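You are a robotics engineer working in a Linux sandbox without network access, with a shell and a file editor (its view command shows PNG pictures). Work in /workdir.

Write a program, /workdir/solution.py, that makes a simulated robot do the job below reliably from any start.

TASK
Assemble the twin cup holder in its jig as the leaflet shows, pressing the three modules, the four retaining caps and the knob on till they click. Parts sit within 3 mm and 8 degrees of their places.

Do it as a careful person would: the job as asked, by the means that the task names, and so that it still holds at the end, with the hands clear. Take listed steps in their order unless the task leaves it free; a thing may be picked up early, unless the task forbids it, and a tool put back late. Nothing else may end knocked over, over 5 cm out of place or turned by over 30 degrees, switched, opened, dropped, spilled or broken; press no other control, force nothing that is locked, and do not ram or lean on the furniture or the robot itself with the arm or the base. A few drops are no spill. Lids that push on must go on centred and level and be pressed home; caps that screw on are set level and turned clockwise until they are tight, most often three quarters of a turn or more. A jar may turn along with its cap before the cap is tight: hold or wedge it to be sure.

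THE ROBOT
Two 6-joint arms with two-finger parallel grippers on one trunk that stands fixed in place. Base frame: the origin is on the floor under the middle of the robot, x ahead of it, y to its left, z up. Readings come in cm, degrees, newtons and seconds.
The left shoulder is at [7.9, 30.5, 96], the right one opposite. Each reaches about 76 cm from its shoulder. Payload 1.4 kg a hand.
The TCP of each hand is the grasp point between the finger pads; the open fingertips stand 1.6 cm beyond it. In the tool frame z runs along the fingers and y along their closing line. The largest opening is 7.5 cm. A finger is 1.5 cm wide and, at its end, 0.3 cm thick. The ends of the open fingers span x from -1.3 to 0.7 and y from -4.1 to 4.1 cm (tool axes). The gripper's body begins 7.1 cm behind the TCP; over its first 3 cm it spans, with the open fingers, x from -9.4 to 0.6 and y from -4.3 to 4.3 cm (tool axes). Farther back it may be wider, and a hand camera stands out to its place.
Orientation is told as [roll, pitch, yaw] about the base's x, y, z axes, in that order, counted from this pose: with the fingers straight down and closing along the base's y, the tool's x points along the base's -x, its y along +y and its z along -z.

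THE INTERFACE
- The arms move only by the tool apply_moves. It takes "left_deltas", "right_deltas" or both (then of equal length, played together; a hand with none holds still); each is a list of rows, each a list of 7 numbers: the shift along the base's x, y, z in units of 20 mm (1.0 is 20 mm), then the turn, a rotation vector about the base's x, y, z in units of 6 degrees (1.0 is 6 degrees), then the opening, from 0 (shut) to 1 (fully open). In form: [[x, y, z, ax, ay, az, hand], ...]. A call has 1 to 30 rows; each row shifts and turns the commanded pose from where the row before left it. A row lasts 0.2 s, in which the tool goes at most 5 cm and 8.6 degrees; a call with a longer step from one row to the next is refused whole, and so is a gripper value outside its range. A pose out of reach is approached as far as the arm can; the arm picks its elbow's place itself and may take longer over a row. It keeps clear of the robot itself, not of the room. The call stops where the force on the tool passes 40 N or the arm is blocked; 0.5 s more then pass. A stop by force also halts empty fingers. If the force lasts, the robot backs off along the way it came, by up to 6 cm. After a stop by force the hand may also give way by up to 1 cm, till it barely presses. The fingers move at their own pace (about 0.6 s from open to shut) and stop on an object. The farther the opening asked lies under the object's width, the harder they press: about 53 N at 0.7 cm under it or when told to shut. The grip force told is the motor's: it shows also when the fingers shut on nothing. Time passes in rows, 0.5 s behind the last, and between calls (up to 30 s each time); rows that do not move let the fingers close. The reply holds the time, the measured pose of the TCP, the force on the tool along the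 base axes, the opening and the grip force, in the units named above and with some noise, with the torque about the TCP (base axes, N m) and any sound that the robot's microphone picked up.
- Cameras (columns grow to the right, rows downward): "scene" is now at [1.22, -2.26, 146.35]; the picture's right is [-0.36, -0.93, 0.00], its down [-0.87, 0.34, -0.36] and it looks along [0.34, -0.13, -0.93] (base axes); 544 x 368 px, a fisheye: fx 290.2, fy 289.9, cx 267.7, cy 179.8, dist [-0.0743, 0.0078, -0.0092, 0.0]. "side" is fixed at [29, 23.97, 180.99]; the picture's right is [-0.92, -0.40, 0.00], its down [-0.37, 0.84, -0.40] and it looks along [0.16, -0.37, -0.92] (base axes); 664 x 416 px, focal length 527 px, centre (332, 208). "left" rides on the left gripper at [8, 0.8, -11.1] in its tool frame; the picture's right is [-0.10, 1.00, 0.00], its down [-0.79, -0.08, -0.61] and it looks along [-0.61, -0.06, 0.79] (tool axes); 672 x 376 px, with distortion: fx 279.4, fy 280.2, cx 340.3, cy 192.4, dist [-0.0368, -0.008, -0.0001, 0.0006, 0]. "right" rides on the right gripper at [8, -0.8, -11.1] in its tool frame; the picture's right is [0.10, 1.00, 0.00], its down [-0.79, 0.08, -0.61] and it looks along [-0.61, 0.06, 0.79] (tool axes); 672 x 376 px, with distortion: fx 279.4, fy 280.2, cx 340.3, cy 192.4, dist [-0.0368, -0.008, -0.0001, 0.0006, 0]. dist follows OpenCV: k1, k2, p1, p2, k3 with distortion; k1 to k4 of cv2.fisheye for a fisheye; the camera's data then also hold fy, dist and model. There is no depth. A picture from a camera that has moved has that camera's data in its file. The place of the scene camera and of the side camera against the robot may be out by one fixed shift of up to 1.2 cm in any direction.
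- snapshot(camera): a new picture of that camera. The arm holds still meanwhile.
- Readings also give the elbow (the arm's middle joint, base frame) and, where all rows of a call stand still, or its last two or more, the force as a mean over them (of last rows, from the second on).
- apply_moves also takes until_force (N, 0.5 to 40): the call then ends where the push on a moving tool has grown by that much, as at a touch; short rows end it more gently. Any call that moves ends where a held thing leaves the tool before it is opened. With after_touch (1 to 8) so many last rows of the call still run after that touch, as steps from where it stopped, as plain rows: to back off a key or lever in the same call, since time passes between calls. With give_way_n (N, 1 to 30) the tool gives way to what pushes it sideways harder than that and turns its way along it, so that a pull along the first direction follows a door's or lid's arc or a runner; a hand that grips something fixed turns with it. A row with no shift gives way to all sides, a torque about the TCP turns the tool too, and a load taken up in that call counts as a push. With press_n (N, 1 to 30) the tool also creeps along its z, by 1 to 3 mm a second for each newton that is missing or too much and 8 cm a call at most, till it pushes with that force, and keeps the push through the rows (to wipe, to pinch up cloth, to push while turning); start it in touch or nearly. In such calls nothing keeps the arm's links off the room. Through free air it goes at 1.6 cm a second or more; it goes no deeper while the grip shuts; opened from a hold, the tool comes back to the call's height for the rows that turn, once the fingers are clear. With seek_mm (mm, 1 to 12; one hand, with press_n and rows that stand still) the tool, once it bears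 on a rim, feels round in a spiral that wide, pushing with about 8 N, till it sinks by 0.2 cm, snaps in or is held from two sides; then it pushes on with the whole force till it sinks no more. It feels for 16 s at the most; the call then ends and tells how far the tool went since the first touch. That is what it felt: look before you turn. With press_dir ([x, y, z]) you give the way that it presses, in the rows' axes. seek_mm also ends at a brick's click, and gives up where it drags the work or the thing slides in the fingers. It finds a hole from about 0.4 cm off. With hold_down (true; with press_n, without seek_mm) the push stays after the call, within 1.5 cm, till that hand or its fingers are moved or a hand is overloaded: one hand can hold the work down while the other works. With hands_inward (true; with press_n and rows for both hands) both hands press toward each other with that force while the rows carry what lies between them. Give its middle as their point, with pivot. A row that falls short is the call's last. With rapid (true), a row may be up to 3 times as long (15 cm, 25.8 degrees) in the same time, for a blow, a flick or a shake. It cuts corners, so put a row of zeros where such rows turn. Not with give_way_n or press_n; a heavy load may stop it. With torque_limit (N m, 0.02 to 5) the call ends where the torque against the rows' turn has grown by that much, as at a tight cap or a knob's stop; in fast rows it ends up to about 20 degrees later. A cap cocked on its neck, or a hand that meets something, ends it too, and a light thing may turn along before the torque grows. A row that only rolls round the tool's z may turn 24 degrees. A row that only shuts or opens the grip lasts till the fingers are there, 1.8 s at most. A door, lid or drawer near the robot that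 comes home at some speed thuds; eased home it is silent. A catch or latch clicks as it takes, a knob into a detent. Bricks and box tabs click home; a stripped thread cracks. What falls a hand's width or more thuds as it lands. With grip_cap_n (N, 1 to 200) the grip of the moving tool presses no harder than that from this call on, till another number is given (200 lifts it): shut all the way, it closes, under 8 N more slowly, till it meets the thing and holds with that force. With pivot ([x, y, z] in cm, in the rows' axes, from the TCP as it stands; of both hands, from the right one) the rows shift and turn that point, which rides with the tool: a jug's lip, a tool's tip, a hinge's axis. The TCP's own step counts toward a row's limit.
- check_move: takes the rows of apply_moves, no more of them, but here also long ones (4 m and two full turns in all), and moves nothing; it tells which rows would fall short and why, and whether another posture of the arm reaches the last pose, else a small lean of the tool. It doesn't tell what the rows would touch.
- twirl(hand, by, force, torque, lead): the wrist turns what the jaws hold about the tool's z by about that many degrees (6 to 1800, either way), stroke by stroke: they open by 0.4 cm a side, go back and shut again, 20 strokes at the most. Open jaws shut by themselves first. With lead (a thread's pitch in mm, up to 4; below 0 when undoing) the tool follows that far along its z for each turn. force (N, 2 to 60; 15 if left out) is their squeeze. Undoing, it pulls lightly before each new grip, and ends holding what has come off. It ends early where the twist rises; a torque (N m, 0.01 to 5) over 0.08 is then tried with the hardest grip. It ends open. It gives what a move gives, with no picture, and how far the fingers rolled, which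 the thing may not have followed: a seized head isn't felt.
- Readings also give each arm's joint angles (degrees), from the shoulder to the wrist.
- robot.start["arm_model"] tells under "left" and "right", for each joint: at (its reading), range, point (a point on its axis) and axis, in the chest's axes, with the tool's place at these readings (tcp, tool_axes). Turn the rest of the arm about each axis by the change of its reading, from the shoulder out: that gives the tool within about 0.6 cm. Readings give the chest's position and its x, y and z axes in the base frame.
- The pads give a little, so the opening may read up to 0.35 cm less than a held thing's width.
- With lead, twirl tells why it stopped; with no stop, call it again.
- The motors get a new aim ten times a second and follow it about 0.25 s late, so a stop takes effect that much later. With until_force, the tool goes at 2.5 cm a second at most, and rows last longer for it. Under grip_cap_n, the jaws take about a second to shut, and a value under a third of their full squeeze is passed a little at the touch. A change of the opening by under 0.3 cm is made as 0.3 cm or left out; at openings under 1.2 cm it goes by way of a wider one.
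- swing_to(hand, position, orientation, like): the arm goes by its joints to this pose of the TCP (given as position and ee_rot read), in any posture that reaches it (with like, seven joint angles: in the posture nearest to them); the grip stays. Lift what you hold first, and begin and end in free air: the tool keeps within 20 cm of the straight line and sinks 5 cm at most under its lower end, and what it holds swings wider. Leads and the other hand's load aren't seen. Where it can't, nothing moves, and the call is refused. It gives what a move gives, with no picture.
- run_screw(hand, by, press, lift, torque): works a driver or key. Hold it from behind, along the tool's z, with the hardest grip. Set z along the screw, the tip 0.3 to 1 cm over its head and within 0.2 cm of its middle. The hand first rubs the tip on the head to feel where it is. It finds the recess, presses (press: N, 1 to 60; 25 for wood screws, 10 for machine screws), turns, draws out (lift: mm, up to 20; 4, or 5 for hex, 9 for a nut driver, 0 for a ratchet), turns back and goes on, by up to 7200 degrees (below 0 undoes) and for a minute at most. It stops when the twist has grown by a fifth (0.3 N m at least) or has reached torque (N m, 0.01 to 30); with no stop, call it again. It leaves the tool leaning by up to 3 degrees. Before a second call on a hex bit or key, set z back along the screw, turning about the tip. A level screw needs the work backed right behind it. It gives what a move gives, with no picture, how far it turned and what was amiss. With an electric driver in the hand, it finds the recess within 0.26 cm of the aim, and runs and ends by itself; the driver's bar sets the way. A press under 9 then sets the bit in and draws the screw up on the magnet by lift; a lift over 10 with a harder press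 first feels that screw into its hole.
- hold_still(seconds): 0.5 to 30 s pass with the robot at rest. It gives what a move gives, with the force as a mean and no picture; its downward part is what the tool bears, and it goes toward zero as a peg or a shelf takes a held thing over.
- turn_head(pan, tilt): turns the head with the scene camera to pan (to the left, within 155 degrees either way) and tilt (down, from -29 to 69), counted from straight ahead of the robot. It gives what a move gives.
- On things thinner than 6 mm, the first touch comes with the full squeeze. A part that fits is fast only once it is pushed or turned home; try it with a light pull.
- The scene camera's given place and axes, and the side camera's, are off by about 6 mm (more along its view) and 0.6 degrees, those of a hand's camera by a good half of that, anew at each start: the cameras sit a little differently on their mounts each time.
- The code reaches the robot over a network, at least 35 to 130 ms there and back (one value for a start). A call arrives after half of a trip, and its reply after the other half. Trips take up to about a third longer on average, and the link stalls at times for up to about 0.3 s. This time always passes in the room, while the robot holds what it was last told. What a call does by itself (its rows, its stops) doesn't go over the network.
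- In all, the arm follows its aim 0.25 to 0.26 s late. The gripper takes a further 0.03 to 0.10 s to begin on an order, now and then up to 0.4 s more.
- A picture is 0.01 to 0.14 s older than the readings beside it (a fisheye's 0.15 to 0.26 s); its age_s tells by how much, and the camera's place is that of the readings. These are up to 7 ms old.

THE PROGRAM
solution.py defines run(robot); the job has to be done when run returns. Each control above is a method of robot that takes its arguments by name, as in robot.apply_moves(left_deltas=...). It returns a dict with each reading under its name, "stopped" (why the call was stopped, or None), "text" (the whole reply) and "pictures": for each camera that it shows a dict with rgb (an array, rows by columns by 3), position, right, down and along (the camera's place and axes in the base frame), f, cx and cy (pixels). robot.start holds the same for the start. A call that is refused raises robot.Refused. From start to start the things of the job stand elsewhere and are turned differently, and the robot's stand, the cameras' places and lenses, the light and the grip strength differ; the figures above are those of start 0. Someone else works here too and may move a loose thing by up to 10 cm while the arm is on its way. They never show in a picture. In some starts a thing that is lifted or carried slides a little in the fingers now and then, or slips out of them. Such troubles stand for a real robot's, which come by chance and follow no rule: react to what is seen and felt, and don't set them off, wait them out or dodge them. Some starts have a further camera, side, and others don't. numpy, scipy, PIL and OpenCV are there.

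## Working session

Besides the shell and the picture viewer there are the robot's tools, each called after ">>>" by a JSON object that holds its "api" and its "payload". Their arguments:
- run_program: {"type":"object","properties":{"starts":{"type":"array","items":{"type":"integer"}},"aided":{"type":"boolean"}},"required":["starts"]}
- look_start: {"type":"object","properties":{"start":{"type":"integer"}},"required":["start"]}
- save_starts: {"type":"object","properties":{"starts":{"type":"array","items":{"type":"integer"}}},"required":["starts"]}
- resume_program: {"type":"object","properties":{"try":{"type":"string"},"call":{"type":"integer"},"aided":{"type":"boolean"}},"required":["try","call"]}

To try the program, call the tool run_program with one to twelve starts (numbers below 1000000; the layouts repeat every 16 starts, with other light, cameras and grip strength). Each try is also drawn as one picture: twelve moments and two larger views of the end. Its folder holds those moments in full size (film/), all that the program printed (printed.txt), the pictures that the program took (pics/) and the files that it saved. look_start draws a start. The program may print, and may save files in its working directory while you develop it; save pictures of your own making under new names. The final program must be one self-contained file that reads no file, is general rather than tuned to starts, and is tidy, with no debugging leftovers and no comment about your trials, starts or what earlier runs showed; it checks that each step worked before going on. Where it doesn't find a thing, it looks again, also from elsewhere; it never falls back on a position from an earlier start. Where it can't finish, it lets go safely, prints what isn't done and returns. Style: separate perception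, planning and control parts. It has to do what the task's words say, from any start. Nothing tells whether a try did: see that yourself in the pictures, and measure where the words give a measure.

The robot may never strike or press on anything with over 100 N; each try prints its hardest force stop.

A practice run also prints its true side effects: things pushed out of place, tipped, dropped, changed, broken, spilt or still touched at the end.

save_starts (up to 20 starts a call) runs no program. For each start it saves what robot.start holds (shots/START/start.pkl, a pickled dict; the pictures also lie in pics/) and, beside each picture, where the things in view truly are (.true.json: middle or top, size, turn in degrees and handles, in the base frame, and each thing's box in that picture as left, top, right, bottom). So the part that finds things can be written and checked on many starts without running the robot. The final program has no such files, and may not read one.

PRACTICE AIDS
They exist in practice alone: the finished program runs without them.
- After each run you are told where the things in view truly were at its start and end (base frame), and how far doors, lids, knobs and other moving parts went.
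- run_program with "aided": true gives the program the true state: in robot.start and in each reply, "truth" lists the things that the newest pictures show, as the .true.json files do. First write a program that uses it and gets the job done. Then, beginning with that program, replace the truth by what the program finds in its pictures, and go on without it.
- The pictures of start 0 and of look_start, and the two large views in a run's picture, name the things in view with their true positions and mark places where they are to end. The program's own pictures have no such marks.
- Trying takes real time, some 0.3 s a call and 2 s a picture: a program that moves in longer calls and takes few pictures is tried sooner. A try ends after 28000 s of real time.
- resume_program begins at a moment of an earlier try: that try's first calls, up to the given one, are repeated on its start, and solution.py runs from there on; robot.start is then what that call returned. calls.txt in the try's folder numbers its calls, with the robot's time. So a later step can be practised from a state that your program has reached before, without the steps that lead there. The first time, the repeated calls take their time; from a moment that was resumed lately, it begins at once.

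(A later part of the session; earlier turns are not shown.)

```bash
cd /workdir/dev; cat src/47_finding.py src/50_calibration.py src/55_world.py
```

```text
# ======================================================================================
# Perception: finding the parts
# ======================================================================================

HUES = {"orange": (5, 36), "yellow": (40, 68), "green": (100, 170), "blue": (190, 240)}
COLOURS = ["plain", "dark", *HUES]


def colour_map(picture):
    """Each pixel's index in COLOURS, judged against the light table."""
    tone = cv2.GaussianBlur(picture.tone, (0, 0), 0.7)
    few = tone[::4, ::4].reshape(-1, 3)
    grey = few.mean(1)
    white = np.median(few[(np.ptp(few, axis=1) < 0.35 * grey) & (grey >= np.median(grey))], 0)
    hue, saturation, value = cv2.split(cv2.cvtColor(tone * (white.mean() / white), cv2.COLOR_RGB2HSV))
    around = cv2.morphologyEx(cv2.resize(value, None, fx=0.25, fy=0.25, interpolation=cv2.INTER_AREA),
                              cv2.MORPH_CLOSE, np.ones((25, 25), np.uint8))
    colours = (value < 0.52 * cv2.resize(around, value.shape[::-1])).astype(np.uint8)
    vivid = (saturation > 0.33) & (saturation * value > 22)
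    for name, (low, high) in HUES.items():
        colours[vivid & (hue > low) & (hue < high)] = COLOURS.index(name)
    return colours


@dataclass(eq=False)
class Sighting:
    kind: Kind
    fit: Fit
    score: float
    distance: float
    margin: float = 1.0     # by how much it beats the best unlike pose

    @property
    def middle(self):
        return carry(self.fit.pose, self.kind.shape.centre)


class Finder:
    """Finds parts in one picture. Hiders are (shape, pose) pairs that may stand in the way."""

    def __init__(self, picture, hiders=()):
        self.picture, self.hiders, self.eye = picture, list(hiders), picture.pose[:3, 3]
        self.colours = colour_map(picture)

    def _skin_in_view(self, shape, poses):
        """For a stack of poses: the pixels of the skin points, the area each shows, and the colour there."""
        points = carry(poses, shape.skin)
        toward = self.eye - points
        depth = -toward @ self.picture.pose[:3, 2]
        facing = np.maximum((shape.skin_normals @ np.swapaxes(poses[..., :3, :3], -1, -2) * toward).sum(-1), 0)
        area = facing * (shape.prisms[0].spacing * self.picture.focal[0]) ** 2 / np.maximum(depth, 1) ** 3
        pixels = self.picture.project(points)
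        index = np.clip(pixels + 0.5, 0, self.picture.size - 1).astype(int)
        return pixels, area * self.picture.shows(pixels, 1), self.colours[index[..., 1], index[..., 0]]

    @staticmethod
    def _agreement(shape, area, seen):
        """The share of the main colour's area that shows it, and a bonus or malus for the other colours."""
        main = shape.prisms[0].colour
        shares = []
        for colour in dict.fromkeys(p.colour for p in shape.prisms):
            own = area * (shape.colours == colour)
            right = seen == COLOURS.index(colour) if colour in (main, "blue", "dark") else seen != COLOURS.index(main)
            if colour == main == "plain":
                right = seen <= 1
            shares.append(((own * right).sum(-1) / np.maximum(own.sum(-1), 1e-6), own.sum(-1) / (area.sum(-1) + 1e-6)))
        return shares[0][0], sum((share - 0.7) * np.minimum(12 * part, 0.5) for share, part in shares[1:])

    def _in_the_way(self, shape, where):
        return [(other, there) for other, there in self.hiders
                if segment_gap(there[:3, 3], self.eye, where[:3, 3]) < other.radius + shape.radius + 1]

    def _bare_skin(self, shape, where):
        """As _skin_in_view for one pose, but without what the body itself or others hide."""
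        pixels, area, seen = self._skin_in_view(shape, where)
        for other, there in [(shape, where), *self._in_the_way(shape, where)]:
            facing, into = np.flatnonzero(area > 0), inverse(there)
            area[facing[other.hides(carry(into @ where, shape.skin[facing]), carry(into, self.eye))]] = 0
        return pixels, area, seen

    def sees(self, kind, where):
        """Whether most of a part at that pose would be in view."""
        shape = kind.shape
        if not self.picture.shows(self.picture.project(carry(where, shape.centre)), 0) and not kind.flat:
            return False
        in_view = edges_in_view(self.picture, shape, where, self._in_the_way(shape, where))
        return len(in_view) > 0.6 * len(shape.seen_edges(carry(inverse(where), self.eye)))

    def judge(self, kind, start, prior, reach=0.3, expected=None):
        """Fits the part from a pose that is off by about reach, and scores it by its edges and colours (0 to 1)."""
        shape = kind.shape
        distance = norm(carry(start, shape.centre) - self.eye)
        first = np.clip(reach * self.picture.focal[0] / distance, 3, 12)
        reaches = (*np.rint(np.geomspace(first, 2, 3 + int(first > 5) + int(first > 8))), 2)
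        fit = fit_edges(self.picture, shape, start, prior, self._in_the_way(shape, start), reaches, expected)
        share, bonus = self._agreement(shape, *self._bare_skin(shape, fit.pose)[1:])
        in_view = min(1.0, fit.count / (0.6 * len(shape.seen_edges(carry(inverse(fit.pose), self.eye))) + 1))
        return Sighting(kind, fit, (fit.support * share + 0.5 * bonus) * in_view, distance)

    def top_mark(self, kind, where):
        """How many pixels speak for a module's top being where that pose has it, less those against.

        The top is told by a shaft that stands out, or by a patch that is bluer than the body.
        """
        picture, shape = self.picture, kind.shape
        if kind.height > shape.prisms[0].high + 0.1:
            index = edges_in_view(picture, shape, where, self._in_the_way(shape, where))
            index = index[shape.points[index, 2] > shape.prisms[0].high + 0.1]
            if not len(index):
                return 0.0
            pixels, normals = picture.normals(carry(where, shape.points[index]), shape.tangents[index] @ where[:3, :3].T)
            offsets, strength = picture.find_edges(pixels, normals, 2)
            return 2 * (((np.abs(offsets) < 1.2) & (strength > EDGE_FLOOR)) - 0.5).sum()
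        pixels, area, _ = self._bare_skin(shape, where)
        tone = picture.sample(picture.tone, pixels) + 10
        blueness = (tone[:, 2] - tone[:, 0]) / tone.sum(1)
        body, patch = area * (shape.colours == kind.colour), area * (shape.colours != kind.colour)
        excess = patch @ blueness / (patch.sum() + 1e-6) - body @ blueness / (body.sum() + 1e-6)
        return patch.sum() * np.clip(excess / 0.015 - 1, -0.4, 1.5)

    def hollow(self, kind, where):
        """Whether the upper end of a round part shows a hole."""
        end = kind.height * (where[2, 2] > 0)
        middle, rim = (self.picture.sample(self.picture.tone, self.picture.project(
            carry(where, np.c_[circle(radius, step=30), np.full(12, end)]))).mean() for radius in (0.15, 0.65))
        return middle < 0.75 * rim

    def on_table(self, kind, starts, doubt=0.25, reach=0.4):
        """The best fit among poses on the table, with its margin over those that lie another way."""
        prior = spread((1, 1, doubt), (0.7, 0.7, 12))
        found = [self.judge(kind, start, prior, reach) for start in starts]
        for sighting in found:
            up = sighting.fit.pose[2, 2]
            if not kind.folds and not kind.flat and abs(up) > 0.7 and self.hollow(kind, sighting.fit.pose) == (up > 0):
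                sighting.score *= 0.5
        found.sort(key=lambda s: -s.score)
        best = found[0]
        if kind.module:
            both = [best, self.judge(kind, end_for_end(kind, best.fit.pose), prior, 0.1)]
            lead = self.top_mark(kind, both[0].fit.pose) - self.top_mark(kind, both[1].fit.pose)
            both[int(lead < 0)].score, both[int(lead < 0)].margin = max(s.score for s in both), abs(lead) / 50
            return both[int(lead < 0)]
        unlike = [s for s in found if turn_between(kind, s.fit.pose, best.fit.pose) > 25]
        best.margin = best.score - unlike[0].score if unlike else 1.0
        return best

    def _poses_for_blob(self, kind, pixels, rests, most=6):
        """The poses on the table at which the part best covers a blob of its colour."""
        shape, centre, poses = kind.shape, pixels.mean(0), []
        main = shape.colours == kind.colour
        for rest in rests:
            height = carry(kind.rests[rest], shape.centre)[2]
            place = self.picture.at_height(centre, height)
            stack = kind.lying(rest, kind.yaws(rest, 15.0), place)
            shown, area, _ = self._skin_in_view(shape, stack)
            middles = (shown * (area * main)[..., None]).sum(1) / ((area * main).sum(1, keepdims=True) + 1e-6)
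            stack[:, :3, 3] += place - self.picture.at_height(middles, height)
            poses.append(stack)
        poses = np.concatenate(poses)
        _, area, seen = self._skin_in_view(shape, poses)
        share, bonus = self._agreement(shape, area, seen)
        size = (area * main).sum(1)
        scores = share * size / np.maximum(size + len(pixels) - share * size, size) + 0.5 * bonus
        chosen = []
        for k in np.argsort(-scores):
            if len(chosen) < most and scores[k] > 0.35 and all(turn_between(kind, poses[k], c) > 25 for c in chosen):
                chosen.append(poses[k])
        return chosen

    def _by_colour(self, kind, low, high, rests):
        mask = (self.colours == COLOURS.index(kind.colour)) & (self.picture.covered == 0)
        if kind.colour == "dark":
            mask &= ~self.picture.shadow_of(self.hiders)
        _, labels, stats, centres = cv2.connectedComponentsWithStats(
            cv2.morphologyEx(mask.astype(np.uint8), cv2.MORPH_OPEN, np.ones((2, 2), np.uint8), anchor=(0, 0)))
        places = self.picture.at_height(centres, TABLE_Z + 1.2)
        depth = (places - self.eye) @ self.picture.pose[:3, 2]
        usual = len(kind.shape.skin) / 4 * (kind.shape.prisms[0].spacing * self.picture.focal[0]) ** 2
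        sizes = stats[:, cv2.CC_STAT_AREA] / (usual * norm(places - self.eye, axis=1) / depth ** 3)
        for k in np.flatnonzero((places[:, :2] > low).all(1) & (places[:, :2] < high).all(1)
                                & (sizes > 0.25) & (sizes < 3.5)):
            pixels = np.argwhere(labels == k)[:, ::-1].astype(float)
            pieces = [pixels]
            if sizes[k] > 1.2 and len(kind.places) > 1:
                along = (pixels - pixels.mean(0)) @ np.linalg.svd(pixels - pixels.mean(0), False)[2][0]
                pieces += [pixels[along < 0], pixels[along >= 0]]
            yield from filter(None, (self._poses_for_blob(kind, piece, rests) for piece in pieces))

    def _by_outline(self, kind, low, high):
        shape = kind.shape
        top = shape.prisms[0].high
        rim = np.abs(shape.points[:, 2] - top) < 1e-3
        margin = shape.radius + 0.5
        view = PlanView(self.picture, low - margin, high + margin, TABLE_Z + top, 0.12 * shape.radius ** 0.45)
        field = view.edge_field(1.2, 0.012 if kind.colour == "plain" else 0.04)
        yaws = np.arange(0, 180, 15 if shape.radius < 6 else 5) if kind.folds else [0]
        scores = np.array([view.match(field, shape.points[rim] @ rot(2, yaw).T, shape.tangents[rim] @ rot(2, yaw).T)
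                           for yaw in yaws])
        inside = ((view.points[..., :2] > low) & (view.points[..., :2] < high)).all(-1)
        floor, apart = (0.3, 1.2) if shape.radius < 2 else (0.2, 3)
        for cell in view.peaks(scores.max(0) * inside, floor, apart, 2 * len(kind.places) + 1):
            # The rim that matched may be the upper or the lower one.
            yaw, level = yaws[scores[:, cell[0], cell[1]].argmax()], TABLE_Z + shape.prisms[0].bevel
            places = [view.points[cell], self.picture.at_height(view.pixels[cell], level)]
            yield [kind.lying(0, yaw + half, place) for place in places for half in ((0, 180) if kind.folds == 1 else (0,))]

    def shows(self, kind, place, reach):
        """Whether the picture shows a place on the table, with enough of the kind's colour within reach of it."""
        pixels = self.picture.project(np.c_[np.vstack([circle(r, place[:2], 10) for r in np.arange(0.3, reach, 0.4)]),
                                            np.full(36 * len(np.arange(0.3, reach, 0.4)), TABLE_Z + 0.8)])
        columns, rows = pixels[self.picture.shows(pixels)].astype(int).T
        return (self.colours[rows, columns] == COLOURS.index(kind.colour)).sum() > kind.shape.radius ** 2

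    def find(self, kind, place, reach, tumbled=False):
        """Sightings of a kind on the table, within reach of a place; tumbled ones may lie any way."""
        low, high = place[:2] - reach, place[:2] + reach
        if kind.colour == "plain" or kind.flat:
            candidates = self._by_outline(kind, low, high) if self.shows(kind, place, 1.2 * reach + 2) else []
        else:
            usual = [0, 1] if kind.module else [0]
            candidates = self._by_colour(kind, low, high, range(len(kind.rests)) if tumbled else usual)
        found = []
        for sighting in sorted((self.on_table(kind, starts) for starts in candidates), key=lambda s: -s.score):
            if sighting.score > 0.3 and all(norm(sighting.middle - s.middle) > 1.3 for s in found):
                found.append(sighting)
        return found


def segment_gap(point, start, end):
    along = np.clip((point - start) @ (end - start) / ((end - start) @ (end - start)), 0, 1)
    return norm(start + along * (end - start) - point)


def settled(kind, where, level=TABLE_Z):
    """The pose in which a part that nearly rests on a level surface truly does."""
    if kind.folds or abs(where[2, 2]) > 0.7:
        down = where[:3, np.abs(where[2, :3]).argmax()]
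    else:
        down = unit(np.cross(where[:3, 2], np.cross(where[:3, 2], Z_AXIS)))
    swing = np.cross(down * -np.sign(down[2]), -Z_AXIS)
    axes = turn(unit(swing) * np.arcsin(norm(swing)) / DEG) @ where[:3, :3]
    upright = pose(axes, carry(where, kind.shape.centre) - axes @ kind.shape.centre)
    return lifted(upright, level - carry(upright, kind.shape.vertices)[:, 2].min())


def end_for_end(kind, where):
    """The pose in which a module's body fills the same space the other way up."""
    axis = int(abs(where[2, 1]) > abs(where[2, 0]))
    return where @ shift(z=kind.shape.prisms[0].high) @ pose(rot(axis, 180))


def turn_between(kind, a, b):
    """The angle between two poses of a part, its symmetry allowed for."""
    traces = np.einsum("sij,ij->s", a[:3, :3] @ kind.symmetries[:, :3, :3], b[:3, :3])
    return np.arccos(np.clip((traces.max() - 1) / 2, -1, 1)) / DEG


# ======================================================================================
# Perception: where the hand truly is
# ======================================================================================

class Calibration:
    """How one arm's true joints and camera differ from its readings, learned from known things in view.

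    The values are a shift of the arm's base, a step of the camera on its mount, and for each joint
    an offset, the play toward its last motion, the sag under load and the play toward that load.
    """

    USUAL = np.r_[np.zeros(15), -0.18, -0.07, -0.03, -0.02, -0.08, -0.05, 0, 0.09, 0, 0.35, 0.2, 0, 0, 0, 0, 0.02, 0.05, 0]
    DOUBT = np.r_[3, 3, 0.2, np.full(6, np.inf), 2, 1.5, 1.5, 4, 3, 3, np.full(6, 0.05),
                  0.01, 0.04, 0.1, 0.2, 0.2, 0.2, 0.01, 0.01, 0.01, 0.05, 0.05, 0.05]
    SCATTER = np.diag([0.04, 0.04, 0.04, 0.12, 0.12, 0.12]) ** 2

    def __init__(self, hand, mount):
        self.hand, self.mount = hand, mount.pose
        self.values, self.views = self.USUAL.copy(), []
        self.local = np.eye(4)      # a last correction, good near the posture of the latest view
        unsure = np.linalg.inv(mount.information + spread(0.3, 0.25)) + np.linalg.inv(spread(0.05, 0.1))
        self.prior = np.diag(self.DOUBT ** -2.0)
        self.prior[3:9, 3:9] = np.linalg.inv(unsure)

    def _traits(self, q, trend):
        load = weight_torques(self.hand, q)
        return np.stack([np.ones_like(load), trend + 0 * load, load, np.tanh(load / 0.05)], -2)

    def _tool(self, values, q, traits):
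        return shift(*values[:3]) @ forward(self.hand, q + (values[9:].reshape(4, 6) * traits).sum(-2))

    def tool(self, q, trend):
        """The tool's true pose at these readings, the joints having last moved with that trend."""
        return self.local @ self._tool(self.values, q, self._traits(q, trend))

    def camera(self):
        """The camera's true pose in the tool frame."""
        return nudge(self.mount, self.values[3:9])

    def rough_readings(self, tool):
        return backward(self.hand, shift(*-self.values[:3]) @ tool) - self.values[9:15]

    def rough_tools(self, q):
        return shift(*self.values[:3]) @ forward(self.hand, q + self.values[9:15])

    def readings(self, tool, trend=0.0):
        """The joint readings at which the tool truly has that pose, or comes nearest to it."""
        true = backward(self.hand, shift(*-self.values[:3]) @ inverse(self.local) @ tool, least_bend=10.0)
        return true - (self.values[9:].reshape(4, 6) * self._traits(true - self.values[9:15], trend)).sum(-2)

    def learn(self, q, trend, picture, fit, truth, unsure=0.0):
        """Takes in that a thing fitted in the picture truly has a pose (known but for the variances unsure)."""
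        camera = truth @ inverse(fit.pose) @ picture.pose
        to_camera = lever(camera[:3, 3] - truth[:3, 3])
        variance = np.linalg.inv(fit.information + spread(50, 100)) + np.eye(6) * unsure
        weight = np.linalg.cholesky(np.linalg.inv(to_camera @ variance @ to_camera.T + self.SCATTER)).T
        self.views.append((q, self._traits(q, trend), camera, weight))
        self.views = self.views[:15] + self.views[15:][-60:]
        qs, traits, cameras, weights = (np.array(column) for column in zip(*self.views))

        def misfit(values):
            errors = gap(self._tool(values, qs, traits) @ nudge(self.mount, values[3:9]), cameras)
            return (weights @ errors[..., None])[..., 0]

        errors = misfit(self.values)
        slopes = np.stack([misfit(self.values + step) - errors for step in np.eye(len(self.values)) * 0.01], -1) * 100
        trust = np.ones(len(qs))
        for _ in range(4):
            weighted = (slopes * trust[:, None, None]).reshape(-1, len(self.values))
            step = -np.linalg.solve(weighted.T @ slopes.reshape(weighted.shape) + self.prior,
                                    weighted.T @ errors.ravel() + self.prior @ (self.values - self.USUAL))
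            trust = 1 / (1 + ((errors + slopes @ step) ** 2).sum(1) / 25)
        self.values, self.local = self.values + step, np.eye(4)
        seen = self.tool(q, trend) @ self.camera() @ inverse(camera) @ truth
        known = np.linalg.inv(variance)
        left = np.linalg.solve(known + spread(0.2, 0.2), known @ gap(seen, truth))
        self.local = truth @ inverse(nudge(truth, left))


# ======================================================================================
# Perception: what is known of the job
# ======================================================================================

@dataclass(eq=False)
class Part:
    kind: Kind
    pose: np.ndarray
    certainty: float = 0.0  # how sure it is which way round it lies, from 0 to 1
    place: int = None       # the index of its place in the housing, once it is there

    @property
    def middle(self):
        return carry(self.pose, self.kind.shape.centre)


class World:
    """The housing's pose and the parts found so far."""

    def __init__(self, housing):
        self.housing, self.parts = housing, []

    def bodies(self, without=None):
        return [(HOUSING, self.housing)] + [(p.kind.shape, p.pose) for p in self.parts if p is not without]

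    def fitted(self, without=None):
        """The parts in the housing that may hide some of its top face."""
        return [(p.kind.shape, p.pose) for p in self.parts
                if p.place is not None and p is not without and p.kind.name != "mat"]

    def fixed(self):
        return [(HOUSING, self.housing), *self.fitted()]

    def loose(self, kind=None):
        return [p for p in self.parts if p.place is None and kind in (None, p.kind)]

    def room(self, points):
        """How far points lie within this job's stretch of the bench, as seen from above."""
        x, y, _ = carry(inverse(self.housing), points).T
        outside = [np.max([x0 - x, x - x1, y0 - y, y - y1], 0) for x0, x1, y0, y1, _ in FURNITURE]
        return np.min([y - BENCH_FRONT, BENCH_BACK - y, *outside], 0)

    def missing(self, kind):
        return len(kind.places) - sum(part.kind is kind for part in self.parts)

    def free_places(self, kind):
        taken = {p.place for p in self.parts if p.kind is kind}
        return [k for k in range(len(kind.places)) if k not in taken]
```

```bash
cd /workdir/dev; cat src/57_watch.py src/58_survey.py src/60_clearance.py src/62_grasps.py
```

```text
# ======================================================================================
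# Perception: looking with a hand's camera
# ======================================================================================

@dataclass
class Hold:
    """A part in a hand, and its pose in the tool frame."""
    arm: "Arm"
    part: Part
    pose: np.ndarray
    width: float

    @property
    def now(self):
        return self.arm.tool @ self.pose

    @property
    def firm(self):
        return not self.arm.grip and self.arm.width > 0.5 * self.width


def most_like(kind, found, expected):
    """Of the poses that are alike for the part, the one nearest to the expected pose."""
    if not kind.folds:
        swing = np.cross(expected[:3, 2], found[:3, 2])
        return pose(turn(unit(swing) * np.arctan2(norm(swing), expected[:3, 2] @ found[:3, 2]) / DEG)
                    @ expected[:3, :3], found[:3, 3]) if expected[:3, 2] @ found[:3, 2] > -0.9 else found
    alike = found @ kind.symmetries
    return alike[np.einsum("sij,ij->s", alike[:, :3, :3], expected[:3, :3]).argmax()]


class Watcher:
    """Keeps the world, the holds and the calibrations in step with what the hands' cameras show."""

    def __init__(self, world):
        self.world = world

    def anchor(self, arm, picture, hiders=(), without=None, doubt=0.3):
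        """Places the arm and its picture against the housing, or against the bezel once that covers it."""
        world = self.world
        cover = [p for p in world.parts if p.kind.name == "bezel" and p.place is not None and p is not without]
        hiders = list(hiders) + [body for body in world.fitted(without) if body[0] is not KINDS["bezel"].shape]
        shape, truth = (cover[0].kind.shape, cover[0].pose) if cover else (HOUSING, world.housing)
        if len(edges_in_view(picture, shape, truth)) < 150:
            return False
        fit = fit_edges(picture, shape, truth, spread(0.6, 1.0), hiders) if cover else fit_housing(
            picture, truth, doubt, hiders)
        log('  anchor', dump('anchor', picture, ('bezel' if cover else 'H', fit.pose)), fit.support, fit.count, gap(fit.pose, truth))  #dbg
        if fit.support < (0.45 if cover else 0.65) or fit.count < 100:
            return False
        arm.calibration.learn(arm.q, arm.trend, picture, fit, truth)
        arm.place(picture)
        return True

    def in_hand(self, hold, picture, loose=1.0, hiders=()):
        """Refines a hold. One view tells little of the depth, so that is kept as it was."""
        tool, kind = hold.arm.tool, hold.part.kind
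        flat_sides = kind.folds and not kind.flat
        turns = (0.3, 3, 0.3) if flat_sides else (2, 3, 2)
        pinch = carry(tool, PAD)
        about_pinch = lever(pinch - hold.now[:3, 3])
        prior = spread(np.array([0.15, 0.03, 0.15]) * loose, np.array(turns) * loose, tool[:3, :3])
        ray = np.r_[unit(pinch - picture.pose[:3, 3]), 0, 0, 0]
        prior = about_pinch.T @ (prior + np.outer(ray, ray) / 0.02 ** 2) @ about_pinch
        sighting = Finder(picture, hiders).judge(kind, hold.now, prior, (0.4 if kind.flat else 0.25) * max(loose, 1))
        found = inverse(tool) @ most_like(kind, sighting.fit.pose, hold.now)
        log('  held', dump('held', picture, (kind.name, sighting.fit.pose)), sighting.score, sighting.fit.support, sighting.fit.count, gap(found, hold.pose))  #dbg
        if sighting.fit.support > 0.35:
            hold.pose = found
        return sighting

    def over_housing(self, hold, loose=0.5):
        """Looks at the held part and the housing together."""
        picture = hold.arm.look()
        anchored = self.anchor(hold.arm, picture, [(hold.part.kind.shape, hold.now)], hold.part)
        self.in_hand(hold, picture, loose, [(HOUSING, self.world.housing)])
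        return anchored

    @staticmethod
    def _believe(part, sighting):
        """Takes in a sighting of a loose part. A module is turned end for end only on the stronger evidence."""
        kind, where = part.kind, sighting.fit.pose
        if kind.module:
            opposed = where[:3, 2] @ part.pose[:3, 2] < -0.5
            lead = part.certainty + sighting.margin * (-1 if opposed else 1)
            where = end_for_end(kind, where) if opposed and lead > 0 else where
            part.certainty = min(abs(lead), 1.0)
        part.pose = settled(kind, most_like(kind, where, part.pose))

    def locate(self, arm, part):
        """Finds a loose part anew near where it should lie, and its neighbours with it."""
        world, kind, picture = self.world, part.kind, arm.look()
        self.anchor(arm, picture, [(p.kind.shape, p.pose) for p in world.loose()])
        finder, others = Finder(picture, world.bodies(part)), [p for p in world.parts if p is not part]
        found = [finder.on_table(kind, [part.pose]), *finder.find(kind, part.middle, 3.0)]
        if max(s.score for s in found) < 0.7:
            found += finder.find(kind, part.middle, 4.0, tumbled=True)
        best = max((s for s in found if not any(overlap(kind, s.fit.pose, p) for p in others)),
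                   key=lambda s: s.score, default=None)
        if best: log('  locate', kind.name, dump('locate', picture, (kind.name, best.fit.pose)), best.score, best.margin, part.certainty, gap(most_like(kind, best.fit.pose, part.pose), part.pose))  #dbg
        if best is None or best.score < 0.5:
            return False
        drift = shift(*best.middle - part.middle)
        self._believe(part, best)
        for other in world.loose():
            if other is not part and norm(other.middle - part.middle) < 9 + other.kind.shape.radius:
                finder.hiders = world.bodies(other)
                sighting = finder.on_table(other.kind, [other.pose, drift @ other.pose], reach=0.6)
                if sighting.score > 0.65 and norm(sighting.middle - other.middle) < 2:
                    self._believe(other, sighting)
        return True

    def in_place(self, arm, part, place):
        """The sighting of a part in the housing, and its step from its place."""
        picture, kind = arm.look(), part.kind
        self.anchor(arm, picture, [(kind.shape, part.pose)], part)
        goal = most_like(kind, self.world.housing @ kind.places[place], part.pose)
        finder = Finder(picture, [(HOUSING, self.world.housing), *self.world.fitted(part)])
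        prior = spread((0.15, 0.15, 0.5), (2, 2, 3)) if kind.flat else spread((0.04, 0.04, 0.5), 1.0)
        best = max((finder.judge(kind, lifted(goal, height), prior, 0.2)
                    for height in np.arange(0, min(kind.entry, 1.7) + 0.1, 0.4)), key=lambda s: s.fit.support)
        step = gap(most_like(kind, best.fit.pose, goal), goal)
        log('  placed', dump('placed', picture, (kind.name, best.fit.pose)), best.score, best.fit.support, best.fit.count, step)  #dbg
        return best, step


# ======================================================================================
# Perception: the survey of the bench
# ======================================================================================

def overlap(kind, where, part):
    """Whether a part of that kind, at that pose, would lie within a known part or be that part itself."""
    if kind is part.kind and norm(carry(where, kind.shape.centre) - part.middle) < 2.0:
        return True
    points = carry(inverse(part.pose) @ where, kind.shape.skin - 0.1 * kind.shape.skin_normals)
    return (part.kind.shape.distance(points) < 0.15).mean() > 0.2


class Survey:
    """Finds loose parts in several pictures, each taken of one spot of the bench."""

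    REACH = 11.5

    def __init__(self, world):
        self.world, self.views = world, []

    def add(self, picture, spot):
        self.views.append((Finder(picture, self.world.fixed()), spot))

    def _merit(self, sighting):
        """How well the best placed pictures bear out a sighting."""
        kind, scores = sighting.kind, [sighting.score]
        near = sorted((finder for finder, _ in self.views), key=lambda finder: norm(finder.eye - sighting.middle))
        for finder in near:
            if len(scores) < 4 and finder.sees(kind, sighting.fit.pose):
                scores.append(finder.judge(kind, sighting.fit.pose, spread((1, 1, 0.2), (0.5, 0.5, 5)), 0.8).score)
        return np.mean(sorted(scores)[-3:]) * (0.85 + 0.05 * min(len(scores), 3))

    def candidates(self, kind, tumbled=False):
        """The separate sightings of a kind that other pictures bear out, the best first."""
        sightings = [s for finder, spot in self.views for s in finder.find(kind, spot, self.REACH, tumbled)
                     if self.world.room(s.middle) > -1.5]
        sightings.sort(key=lambda s: s.distance / 150 - s.score - 0.2 * min(s.margin, 0.3))
        separate = []
        for sighting in sightings:
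            if all(norm(sighting.middle - s.middle) > 1.0 + 0.5 * kind.shape.radius for s in separate):
                separate.append(sighting)
        for sighting in separate:
            sighting.score = self._merit(sighting)
        return sorted(separate, key=lambda s: -s.score)

    def complete(self, kind, tumbled=False, floor=0.4):
        """Adds the missing parts of a kind to the world, as far as the pictures show them."""
        world = self.world
        if world.missing(kind):
            for sighting in self.candidates(kind, tumbled):
                log('  cand', kind.name, sighting.score, sighting.margin, carry(inverse(world.housing), sighting.middle), any(overlap(kind, sighting.fit.pose, part) for part in world.parts))  #dbg
                if world.missing(kind) and sighting.score > floor and not any(
                        overlap(kind, sighting.fit.pose, part) for part in world.parts):
                    world.parts.append(Part(kind, settled(kind, sighting.fit.pose), min(sighting.margin, 0.3)))
        return not world.missing(kind)


# ======================================================================================
# Planning: clearance
# ======================================================================================

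PARK = {hand: pose(attitude(0), (26, 33 * side, 99)) for hand, side in SIDE.items()}
NEVER = 1e3     # the cost of what can't be done


class Relief:
    """The heights of the things on and around the table, on a grid, widened by three margins."""

    LOW, CELL, SIZE = np.array([10.0, -75.0]), 0.125, np.array([680, 1080])
    TIGHT, NEAR, WIDE = range(3)

    def __init__(self, world, without=None):
        heights = np.full(self.SIZE, TABLE_Z - 0.1, np.float32)      # the soft arm may graze the table
        for *box, height in FURNITURE:
            corners = carry(world.housing, np.c_[rectangle(*box), np.zeros(4)])[:, :2]
            cv2.fillConvexPoly(heights, np.int32((corners - self.LOW) / self.CELL)[:, ::-1].copy(), TABLE_Z + height)
        for shape, where in world.bodies(without):
            points = carry(where, shape.skin)
            np.maximum.at(heights, self._cells(points), points[:, 2].astype(np.float32))
        self.layers = [cv2.dilate(heights, np.ones((size, size), np.uint8)) for size in (3, 7, 17)]

    def _cells(self, points):
        cells = np.clip((points[..., :2] - self.LOW) / self.CELL, 0, self.SIZE - 1).astype(np.int32)
        return cells[..., 0], cells[..., 1]

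    def height(self, points, layer):
        return self.layers[layer][self._cells(points)]

    def clearance(self, points, layer):
        """The least height of each cloud of points over the relief."""
        return (points[..., 2] - self.height(points, layer)).min(-1)


class Space:
    """Rates the poses of the hands by the arms' reach and by what stands in their way."""

    def __init__(self, relief, calibrations):
        self.relief, self.calibrations = relief, calibrations

    def posture_cost(self, hand, tools):
        q = self.calibrations[hand].rough_readings(tools)
        room = np.minimum(q - JOINT_LOW, JOINT_HIGH - q) / (1, 1, 4.7, 1, 1, 1)
        cost = (np.maximum(12 - room, 0) ** 2).sum(-1) / 20
        return np.where(room.min(-1) > 4, cost, NEVER), q

    def body_points(self, hand, tools, q):
        """Points on the gripper's body, the camera and the wrist."""
        (_, _, _, centre), wrist, _ = links(hand, q + self.calibrations[hand].values[9:15])
        wrist = pose(wrist, centre + self.calibrations[hand].values[:3])
        return np.concatenate([carry(tools, BODY_CLOUD), carry(wrist, WRIST_CLOUD)], -2)

    def body_cost(self, hand, tools, q, margin=0.7):
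        points = self.body_points(hand, tools, q)
        free = self.relief.clearance(points, Relief.WIDE) - margin
        other = PARK[HANDS[1 - HANDS.index(hand)]][:2, 3]
        apart = norm(np.maximum((points[..., :2] - other) * (1, -SIDE[hand]) * (1, -1), 0), axis=-1).min(-1)
        return np.where((free > 0) & (apart > 18), np.maximum(1 - free, 0), NEVER)

    def finger_cost(self, tools, openings):
        points = finger_points(tools, openings)
        tight, near = (self.relief.clearance(points, layer) for layer in (Relief.TIGHT, Relief.NEAR))
        return np.where(tight > -0.06, 1.5 * (near < -0.06), NEVER)

    def cost(self, hand, tools, openings=None, lift=3.0):
        """The cost of each tool pose in a stack, reached from above; the fingers count if openings are given."""
        cost, q = self.posture_cost(hand, tools)
        live = np.flatnonzero(cost < NEVER)
        cost[live] = np.maximum(cost[live], self.posture_cost(hand, lifted(tools[live], lift))[0])
        for chunk in np.array_split(live, len(live) // 2000 + 1):
            cost[chunk] += self.body_cost(hand, tools[chunk], q[chunk])
            if openings is not None:
                chunk = chunk[cost[chunk] < NEVER]
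                cost[chunk] += self.finger_cost(tools[chunk], np.broadcast_to(openings, len(tools))[chunk])
        return cost


# ======================================================================================
# Planning: grasps and regrasps
# ======================================================================================

ANGLE_STEP = 5.0
OPENING_MARGIN, RELEASE_MARGIN = 1.2, 0.7
MOVE_COST = 5.0


class Grasps:
    """Tool poses in a part's frame: each of its grips, from either side, at every angle about the closing line."""

    def __init__(self, kind):
        angles = np.arange(0, 360, ANGLE_STEP)
        poses = []
        for grip, side in itertools.product(kind.grips, (1, -1)):
            ahead = unit(np.cross(side * grip.axis, X_AXIS if grip.axis[2] > 0.9 else -Z_AXIS))
            frame = np.array([ahead, side * grip.axis, np.cross(ahead, side * grip.axis)]).T
            poses.append(pose(frame @ rot(1, angles), grip.point) @ shift(*-PAD))
        self.poses = np.concatenate(poses)
        self.widths, self.costs = (np.repeat(values, 2 * len(angles)) for values in
                                   zip(*((grip.width, grip.cost) for grip in kind.grips)))
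        if kind.flat:
            self.poses[:, 2, 3] += 0.06 - finger_points(self.poses, self.widths)[..., 2].min(1)
        free = kind.shape.distance(finger_points(self.poses, self.widths + 0.4)).min(1)
        self.costs = self.costs + NEVER * (free < -0.03)

    @staticmethod
    def turned(values, steps):
        """For each grasp, the value of the grasp that lies so many angle steps on."""
        by_angle = values.reshape(*values.shape[:-1], -1, round(360 / ANGLE_STEP))
        return np.roll(by_angle, -steps, -1).reshape(values.shape)


GRASPS = {kind: Grasps(kind) for kind in KINDS.values()}


@dataclass
class Move:
    """One pick and place: the tool's pose in the part's frame, and the pose that the part is brought to."""
    hand: str
    grasp: np.ndarray
    width: float
    goal: np.ndarray
    cost: float
    place: int = None       # the index of the place in the housing; None for a stop on the table
    release: float = 0.0    # how far above its place it has to be let go
    drag: bool = False      # whether it is drawn over the table, with one finger on top of it


def pinched(held, grasp):
    """A part's pose in the tool frame once the closing jaws have centred it and turned it into line."""
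    pinch, axis = carry(inverse(held), PAD), grasp[:3, 1]
    pinch = pinch - axis * ((pinch - carry(grasp, PAD)) @ axis)
    swing = np.cross(held[:3, :3] @ axis, Y_AXIS)
    axes = turn(unit(swing) * np.arcsin(norm(swing)) / DEG) @ held[:3, :3]
    return pose(axes, PAD - axes @ pinch)


def lean_of(tools):
    return np.arccos(np.clip(-tools[..., 2, 2], -1, 1)) / DEG


class Router:
    """Finds the cheapest way for a part into the housing, with stops on the table to take it anew."""

    TILTS = (0, 1, -1, 2, -2)       # angle steps by which a part may lean when it is set down

    def __init__(self, kind, space, world):
        self.kind, self.space, self.world, self.housing = kind, space, world, world.housing
        self.grasps = GRASPS[kind]

    def _rate(self, poses, grasps, widths, costs, extra):
        """Costs by part pose, hand and grasp, and for each the best of the part's like turns."""
        turns = self.kind.symmetries
        total = np.full((len(poses), len(HANDS), len(grasps), len(turns)), NEVER, np.float32)
        ups = np.einsum("sj,kji->ski", poses[:, 2, :3], turns[:, :3, :3])
        level = np.abs(ups @ grasps[:, :3, 1].T) < 0.4
        s, k, g = np.nonzero(level & (ups @ grasps[:, :3, 2].T < -0.4) & (costs < NEVER))
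        parts = (poses[:, None] @ turns)[s, k]
        tools = parts @ grasps[g]
        for h, hand in enumerate(HANDS):
            openings = None if widths is None else widths[g]
            total[s, h, g, k] = self.space.cost(hand, tools, openings) + costs[g] + extra(hand, tools, parts)
        return total.min(-1), total.argmin(-1)

    def _on_table(self, poses, grasps, widths, costs, alone=False):
        def extra(_hand, tools, _parts):
            lowest = carry(tools, FINGER_CLOUD[:10] * (1, 0, 1))[..., 2].min(-1)
            return (lean_of(tools) / 60) ** 2 + NEVER * (alone & (lowest < TABLE_Z - 0.06))
        return self._rate(poses, grasps, None if alone else widths + OPENING_MARGIN, costs, extra)

    def _fitting(self, places, grasps, widths, costs):
        """The best cost of fitting the part by hand and grasp, and the goal, place and release height for it."""
        heights = np.arange(0, self.kind.spare + 0.01, 0.5)
        options = list(itertools.product(places, heights))
        poses = np.array([self.housing @ lifted(self.kind.places[place], height) for place, height in options])

        def extra(hand, tools, parts):
            tilted = [self.space.posture_cost(hand, parts @ self.kind.tilted(signs) @ inverse(parts) @ tools)[0]
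                      for signs in self.kind.corners]
            upright = ((lean_of(tools) - 12) / 16) ** 2 + (np.maximum(tools[:, 2, 0] * 10, 0) / 4) ** 2
            return upright + np.min(tilted or [0], axis=0)

        cost, turns = self._rate(poses, grasps, widths + RELEASE_MARGIN, costs, extra)
        cost += np.array([0.6 * height for _, height in options])[:, None, None]
        best = cost.argmin(0)

        def move(h, g, grasp, total):
            place, height = options[best[h, g]]
            goal = self.housing @ self.kind.places[place] @ self.kind.symmetries[turns[best[h, g], h, g]]
            return Move(HANDS[h], grasp, widths[g], goal @ inverse(grasp @ inverse(grasps[g])), total, place, height)
        return cost.min(0), move

    def _stops(self, rests, most=7):
        """Poses at which the part can be set down, on a few free spots well within reach."""
        kind, relief = self.kind, self.space.relief
        grid = np.stack(np.meshgrid(np.arange(30, 66, 1.5), np.arange(-55, 40, 1.5), [0.0]), -1).reshape(-1, 3)
        reach = np.min([norm(grid[:, :2] - BASE[hand][:2], axis=1) for hand in HANDS], axis=0)
        width = np.ptp(kind.shape.vertices[:, 1]) / 2 if kind.shape.radius > 3 else kind.shape.radius
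        rings = np.c_[np.vstack([circle(r, step=15) for r in np.arange(0.5, width + 2.0)]), np.zeros(
            24 * len(np.arange(0.5, width + 2.0)))]
        free = relief.height(grid[:, None] + rings, Relief.WIDE).max(1) < TABLE_Z + 0.1
        grid, reach = (values[free & (self.world.room(grid) > width + 3)] for values in (grid, reach))
        spots = []
        merit = -np.abs(reach - 40) / 3 - np.abs(grid[:, 1] - self.housing[1, 3]) / 15
        while len(spots) < most and len(grid):
            apart = np.min([norm(grid - spot, axis=1) for spot in spots], axis=0) if spots else 0
            spots.append(grid[np.argmax(merit + np.minimum(apart, 12))])
        poses = [kind.lying(rest, kind.yaws(rest, 15.0), spot) for rest in rests for spot in spots]
        poses = np.concatenate(poses) if poses else np.zeros((0, 4, 4))
        points = carry(poses, kind.shape.skin[::7])
        inside = self.world.room(points.reshape(-1, 3)).reshape(points.shape[:2]) > 1.5
        return poses[(inside & (relief.height(points, Relief.WIDE) < TABLE_Z + 0.1)).all(1)]

    def _via_stops(self, start, fitting):
        """Stops on the table, and by stop, hand and grasp the cost of going on by way of it."""
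        grasps, kind = self.grasps, self.kind
        rest = int(np.argmin([start[2, :3] @ down for down in kind.downs]))
        sideways = [k for k, down in enumerate(kind.downs) if not down[2]][:1] * bool(kind.downs[rest][2] > 0)
        stops = self._stops({0, rest, *sideways})
        taking, turns = self._on_table(stops, grasps.poses, grasps.widths, grasps.costs, alone=True)
        tilts = self.TILTS if len(kind.downs) > 1 else self.TILTS[:1]
        setting = np.array([Grasps.turned(taking, tilt) + 0.4 * tilt ** 2 for tilt in tilts])
        tilt, setting = np.array(tilts)[setting.argmin(0)], setting.min(0)
        onward = fitting
        for _ in range(4):
            via = MOVE_COST + setting + (taking + onward).min((1, 2), keepdims=True, initial=NEVER)
            onward = np.minimum(fitting, via.min(0, initial=NEVER))

        def move(h, g, grasp, total):
            s = via[:, h, g].argmin()
            like = Grasps.turned(np.arange(len(grasps.poses)), tilt[s, h, g])[g]
            tool = stops[s] @ kind.symmetries[turns[s, h, like]] @ grasps.poses[like]
            goal = tool @ inverse(grasp)
            goal = lifted(goal, TABLE_Z - carry(goal, kind.shape.vertices)[:, 2].min())
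            return Move(HANDS[h], grasp, grasps.widths[g], goal, total)
        return via.min(0, initial=NEVER), move

    def first_move(self, start, places):
        """The first move of the best way from a pose to one of the places."""
        grasps = self.grasps
        taking, turns = (values[0] for values in self._on_table(start[None], grasps.poses, grasps.widths, grasps.costs))
        ways = [self._fitting(places, grasps.poses, grasps.widths, grasps.costs)]
        if (taking + ways[0][0]).min() > taking.min() + ways[0][0].min() + MOVE_COST:
            ways.append(self._via_stops(start, ways[0][0]))
        onward, move = min(ways, key=lambda way: (taking + way[0]).min())
        h, g = np.unravel_index((taking + onward).argmin(), taking.shape)
        return move(h, g, self.kind.symmetries[turns[h, g]] @ grasps.poses[g], (taking + onward)[h, g])
```

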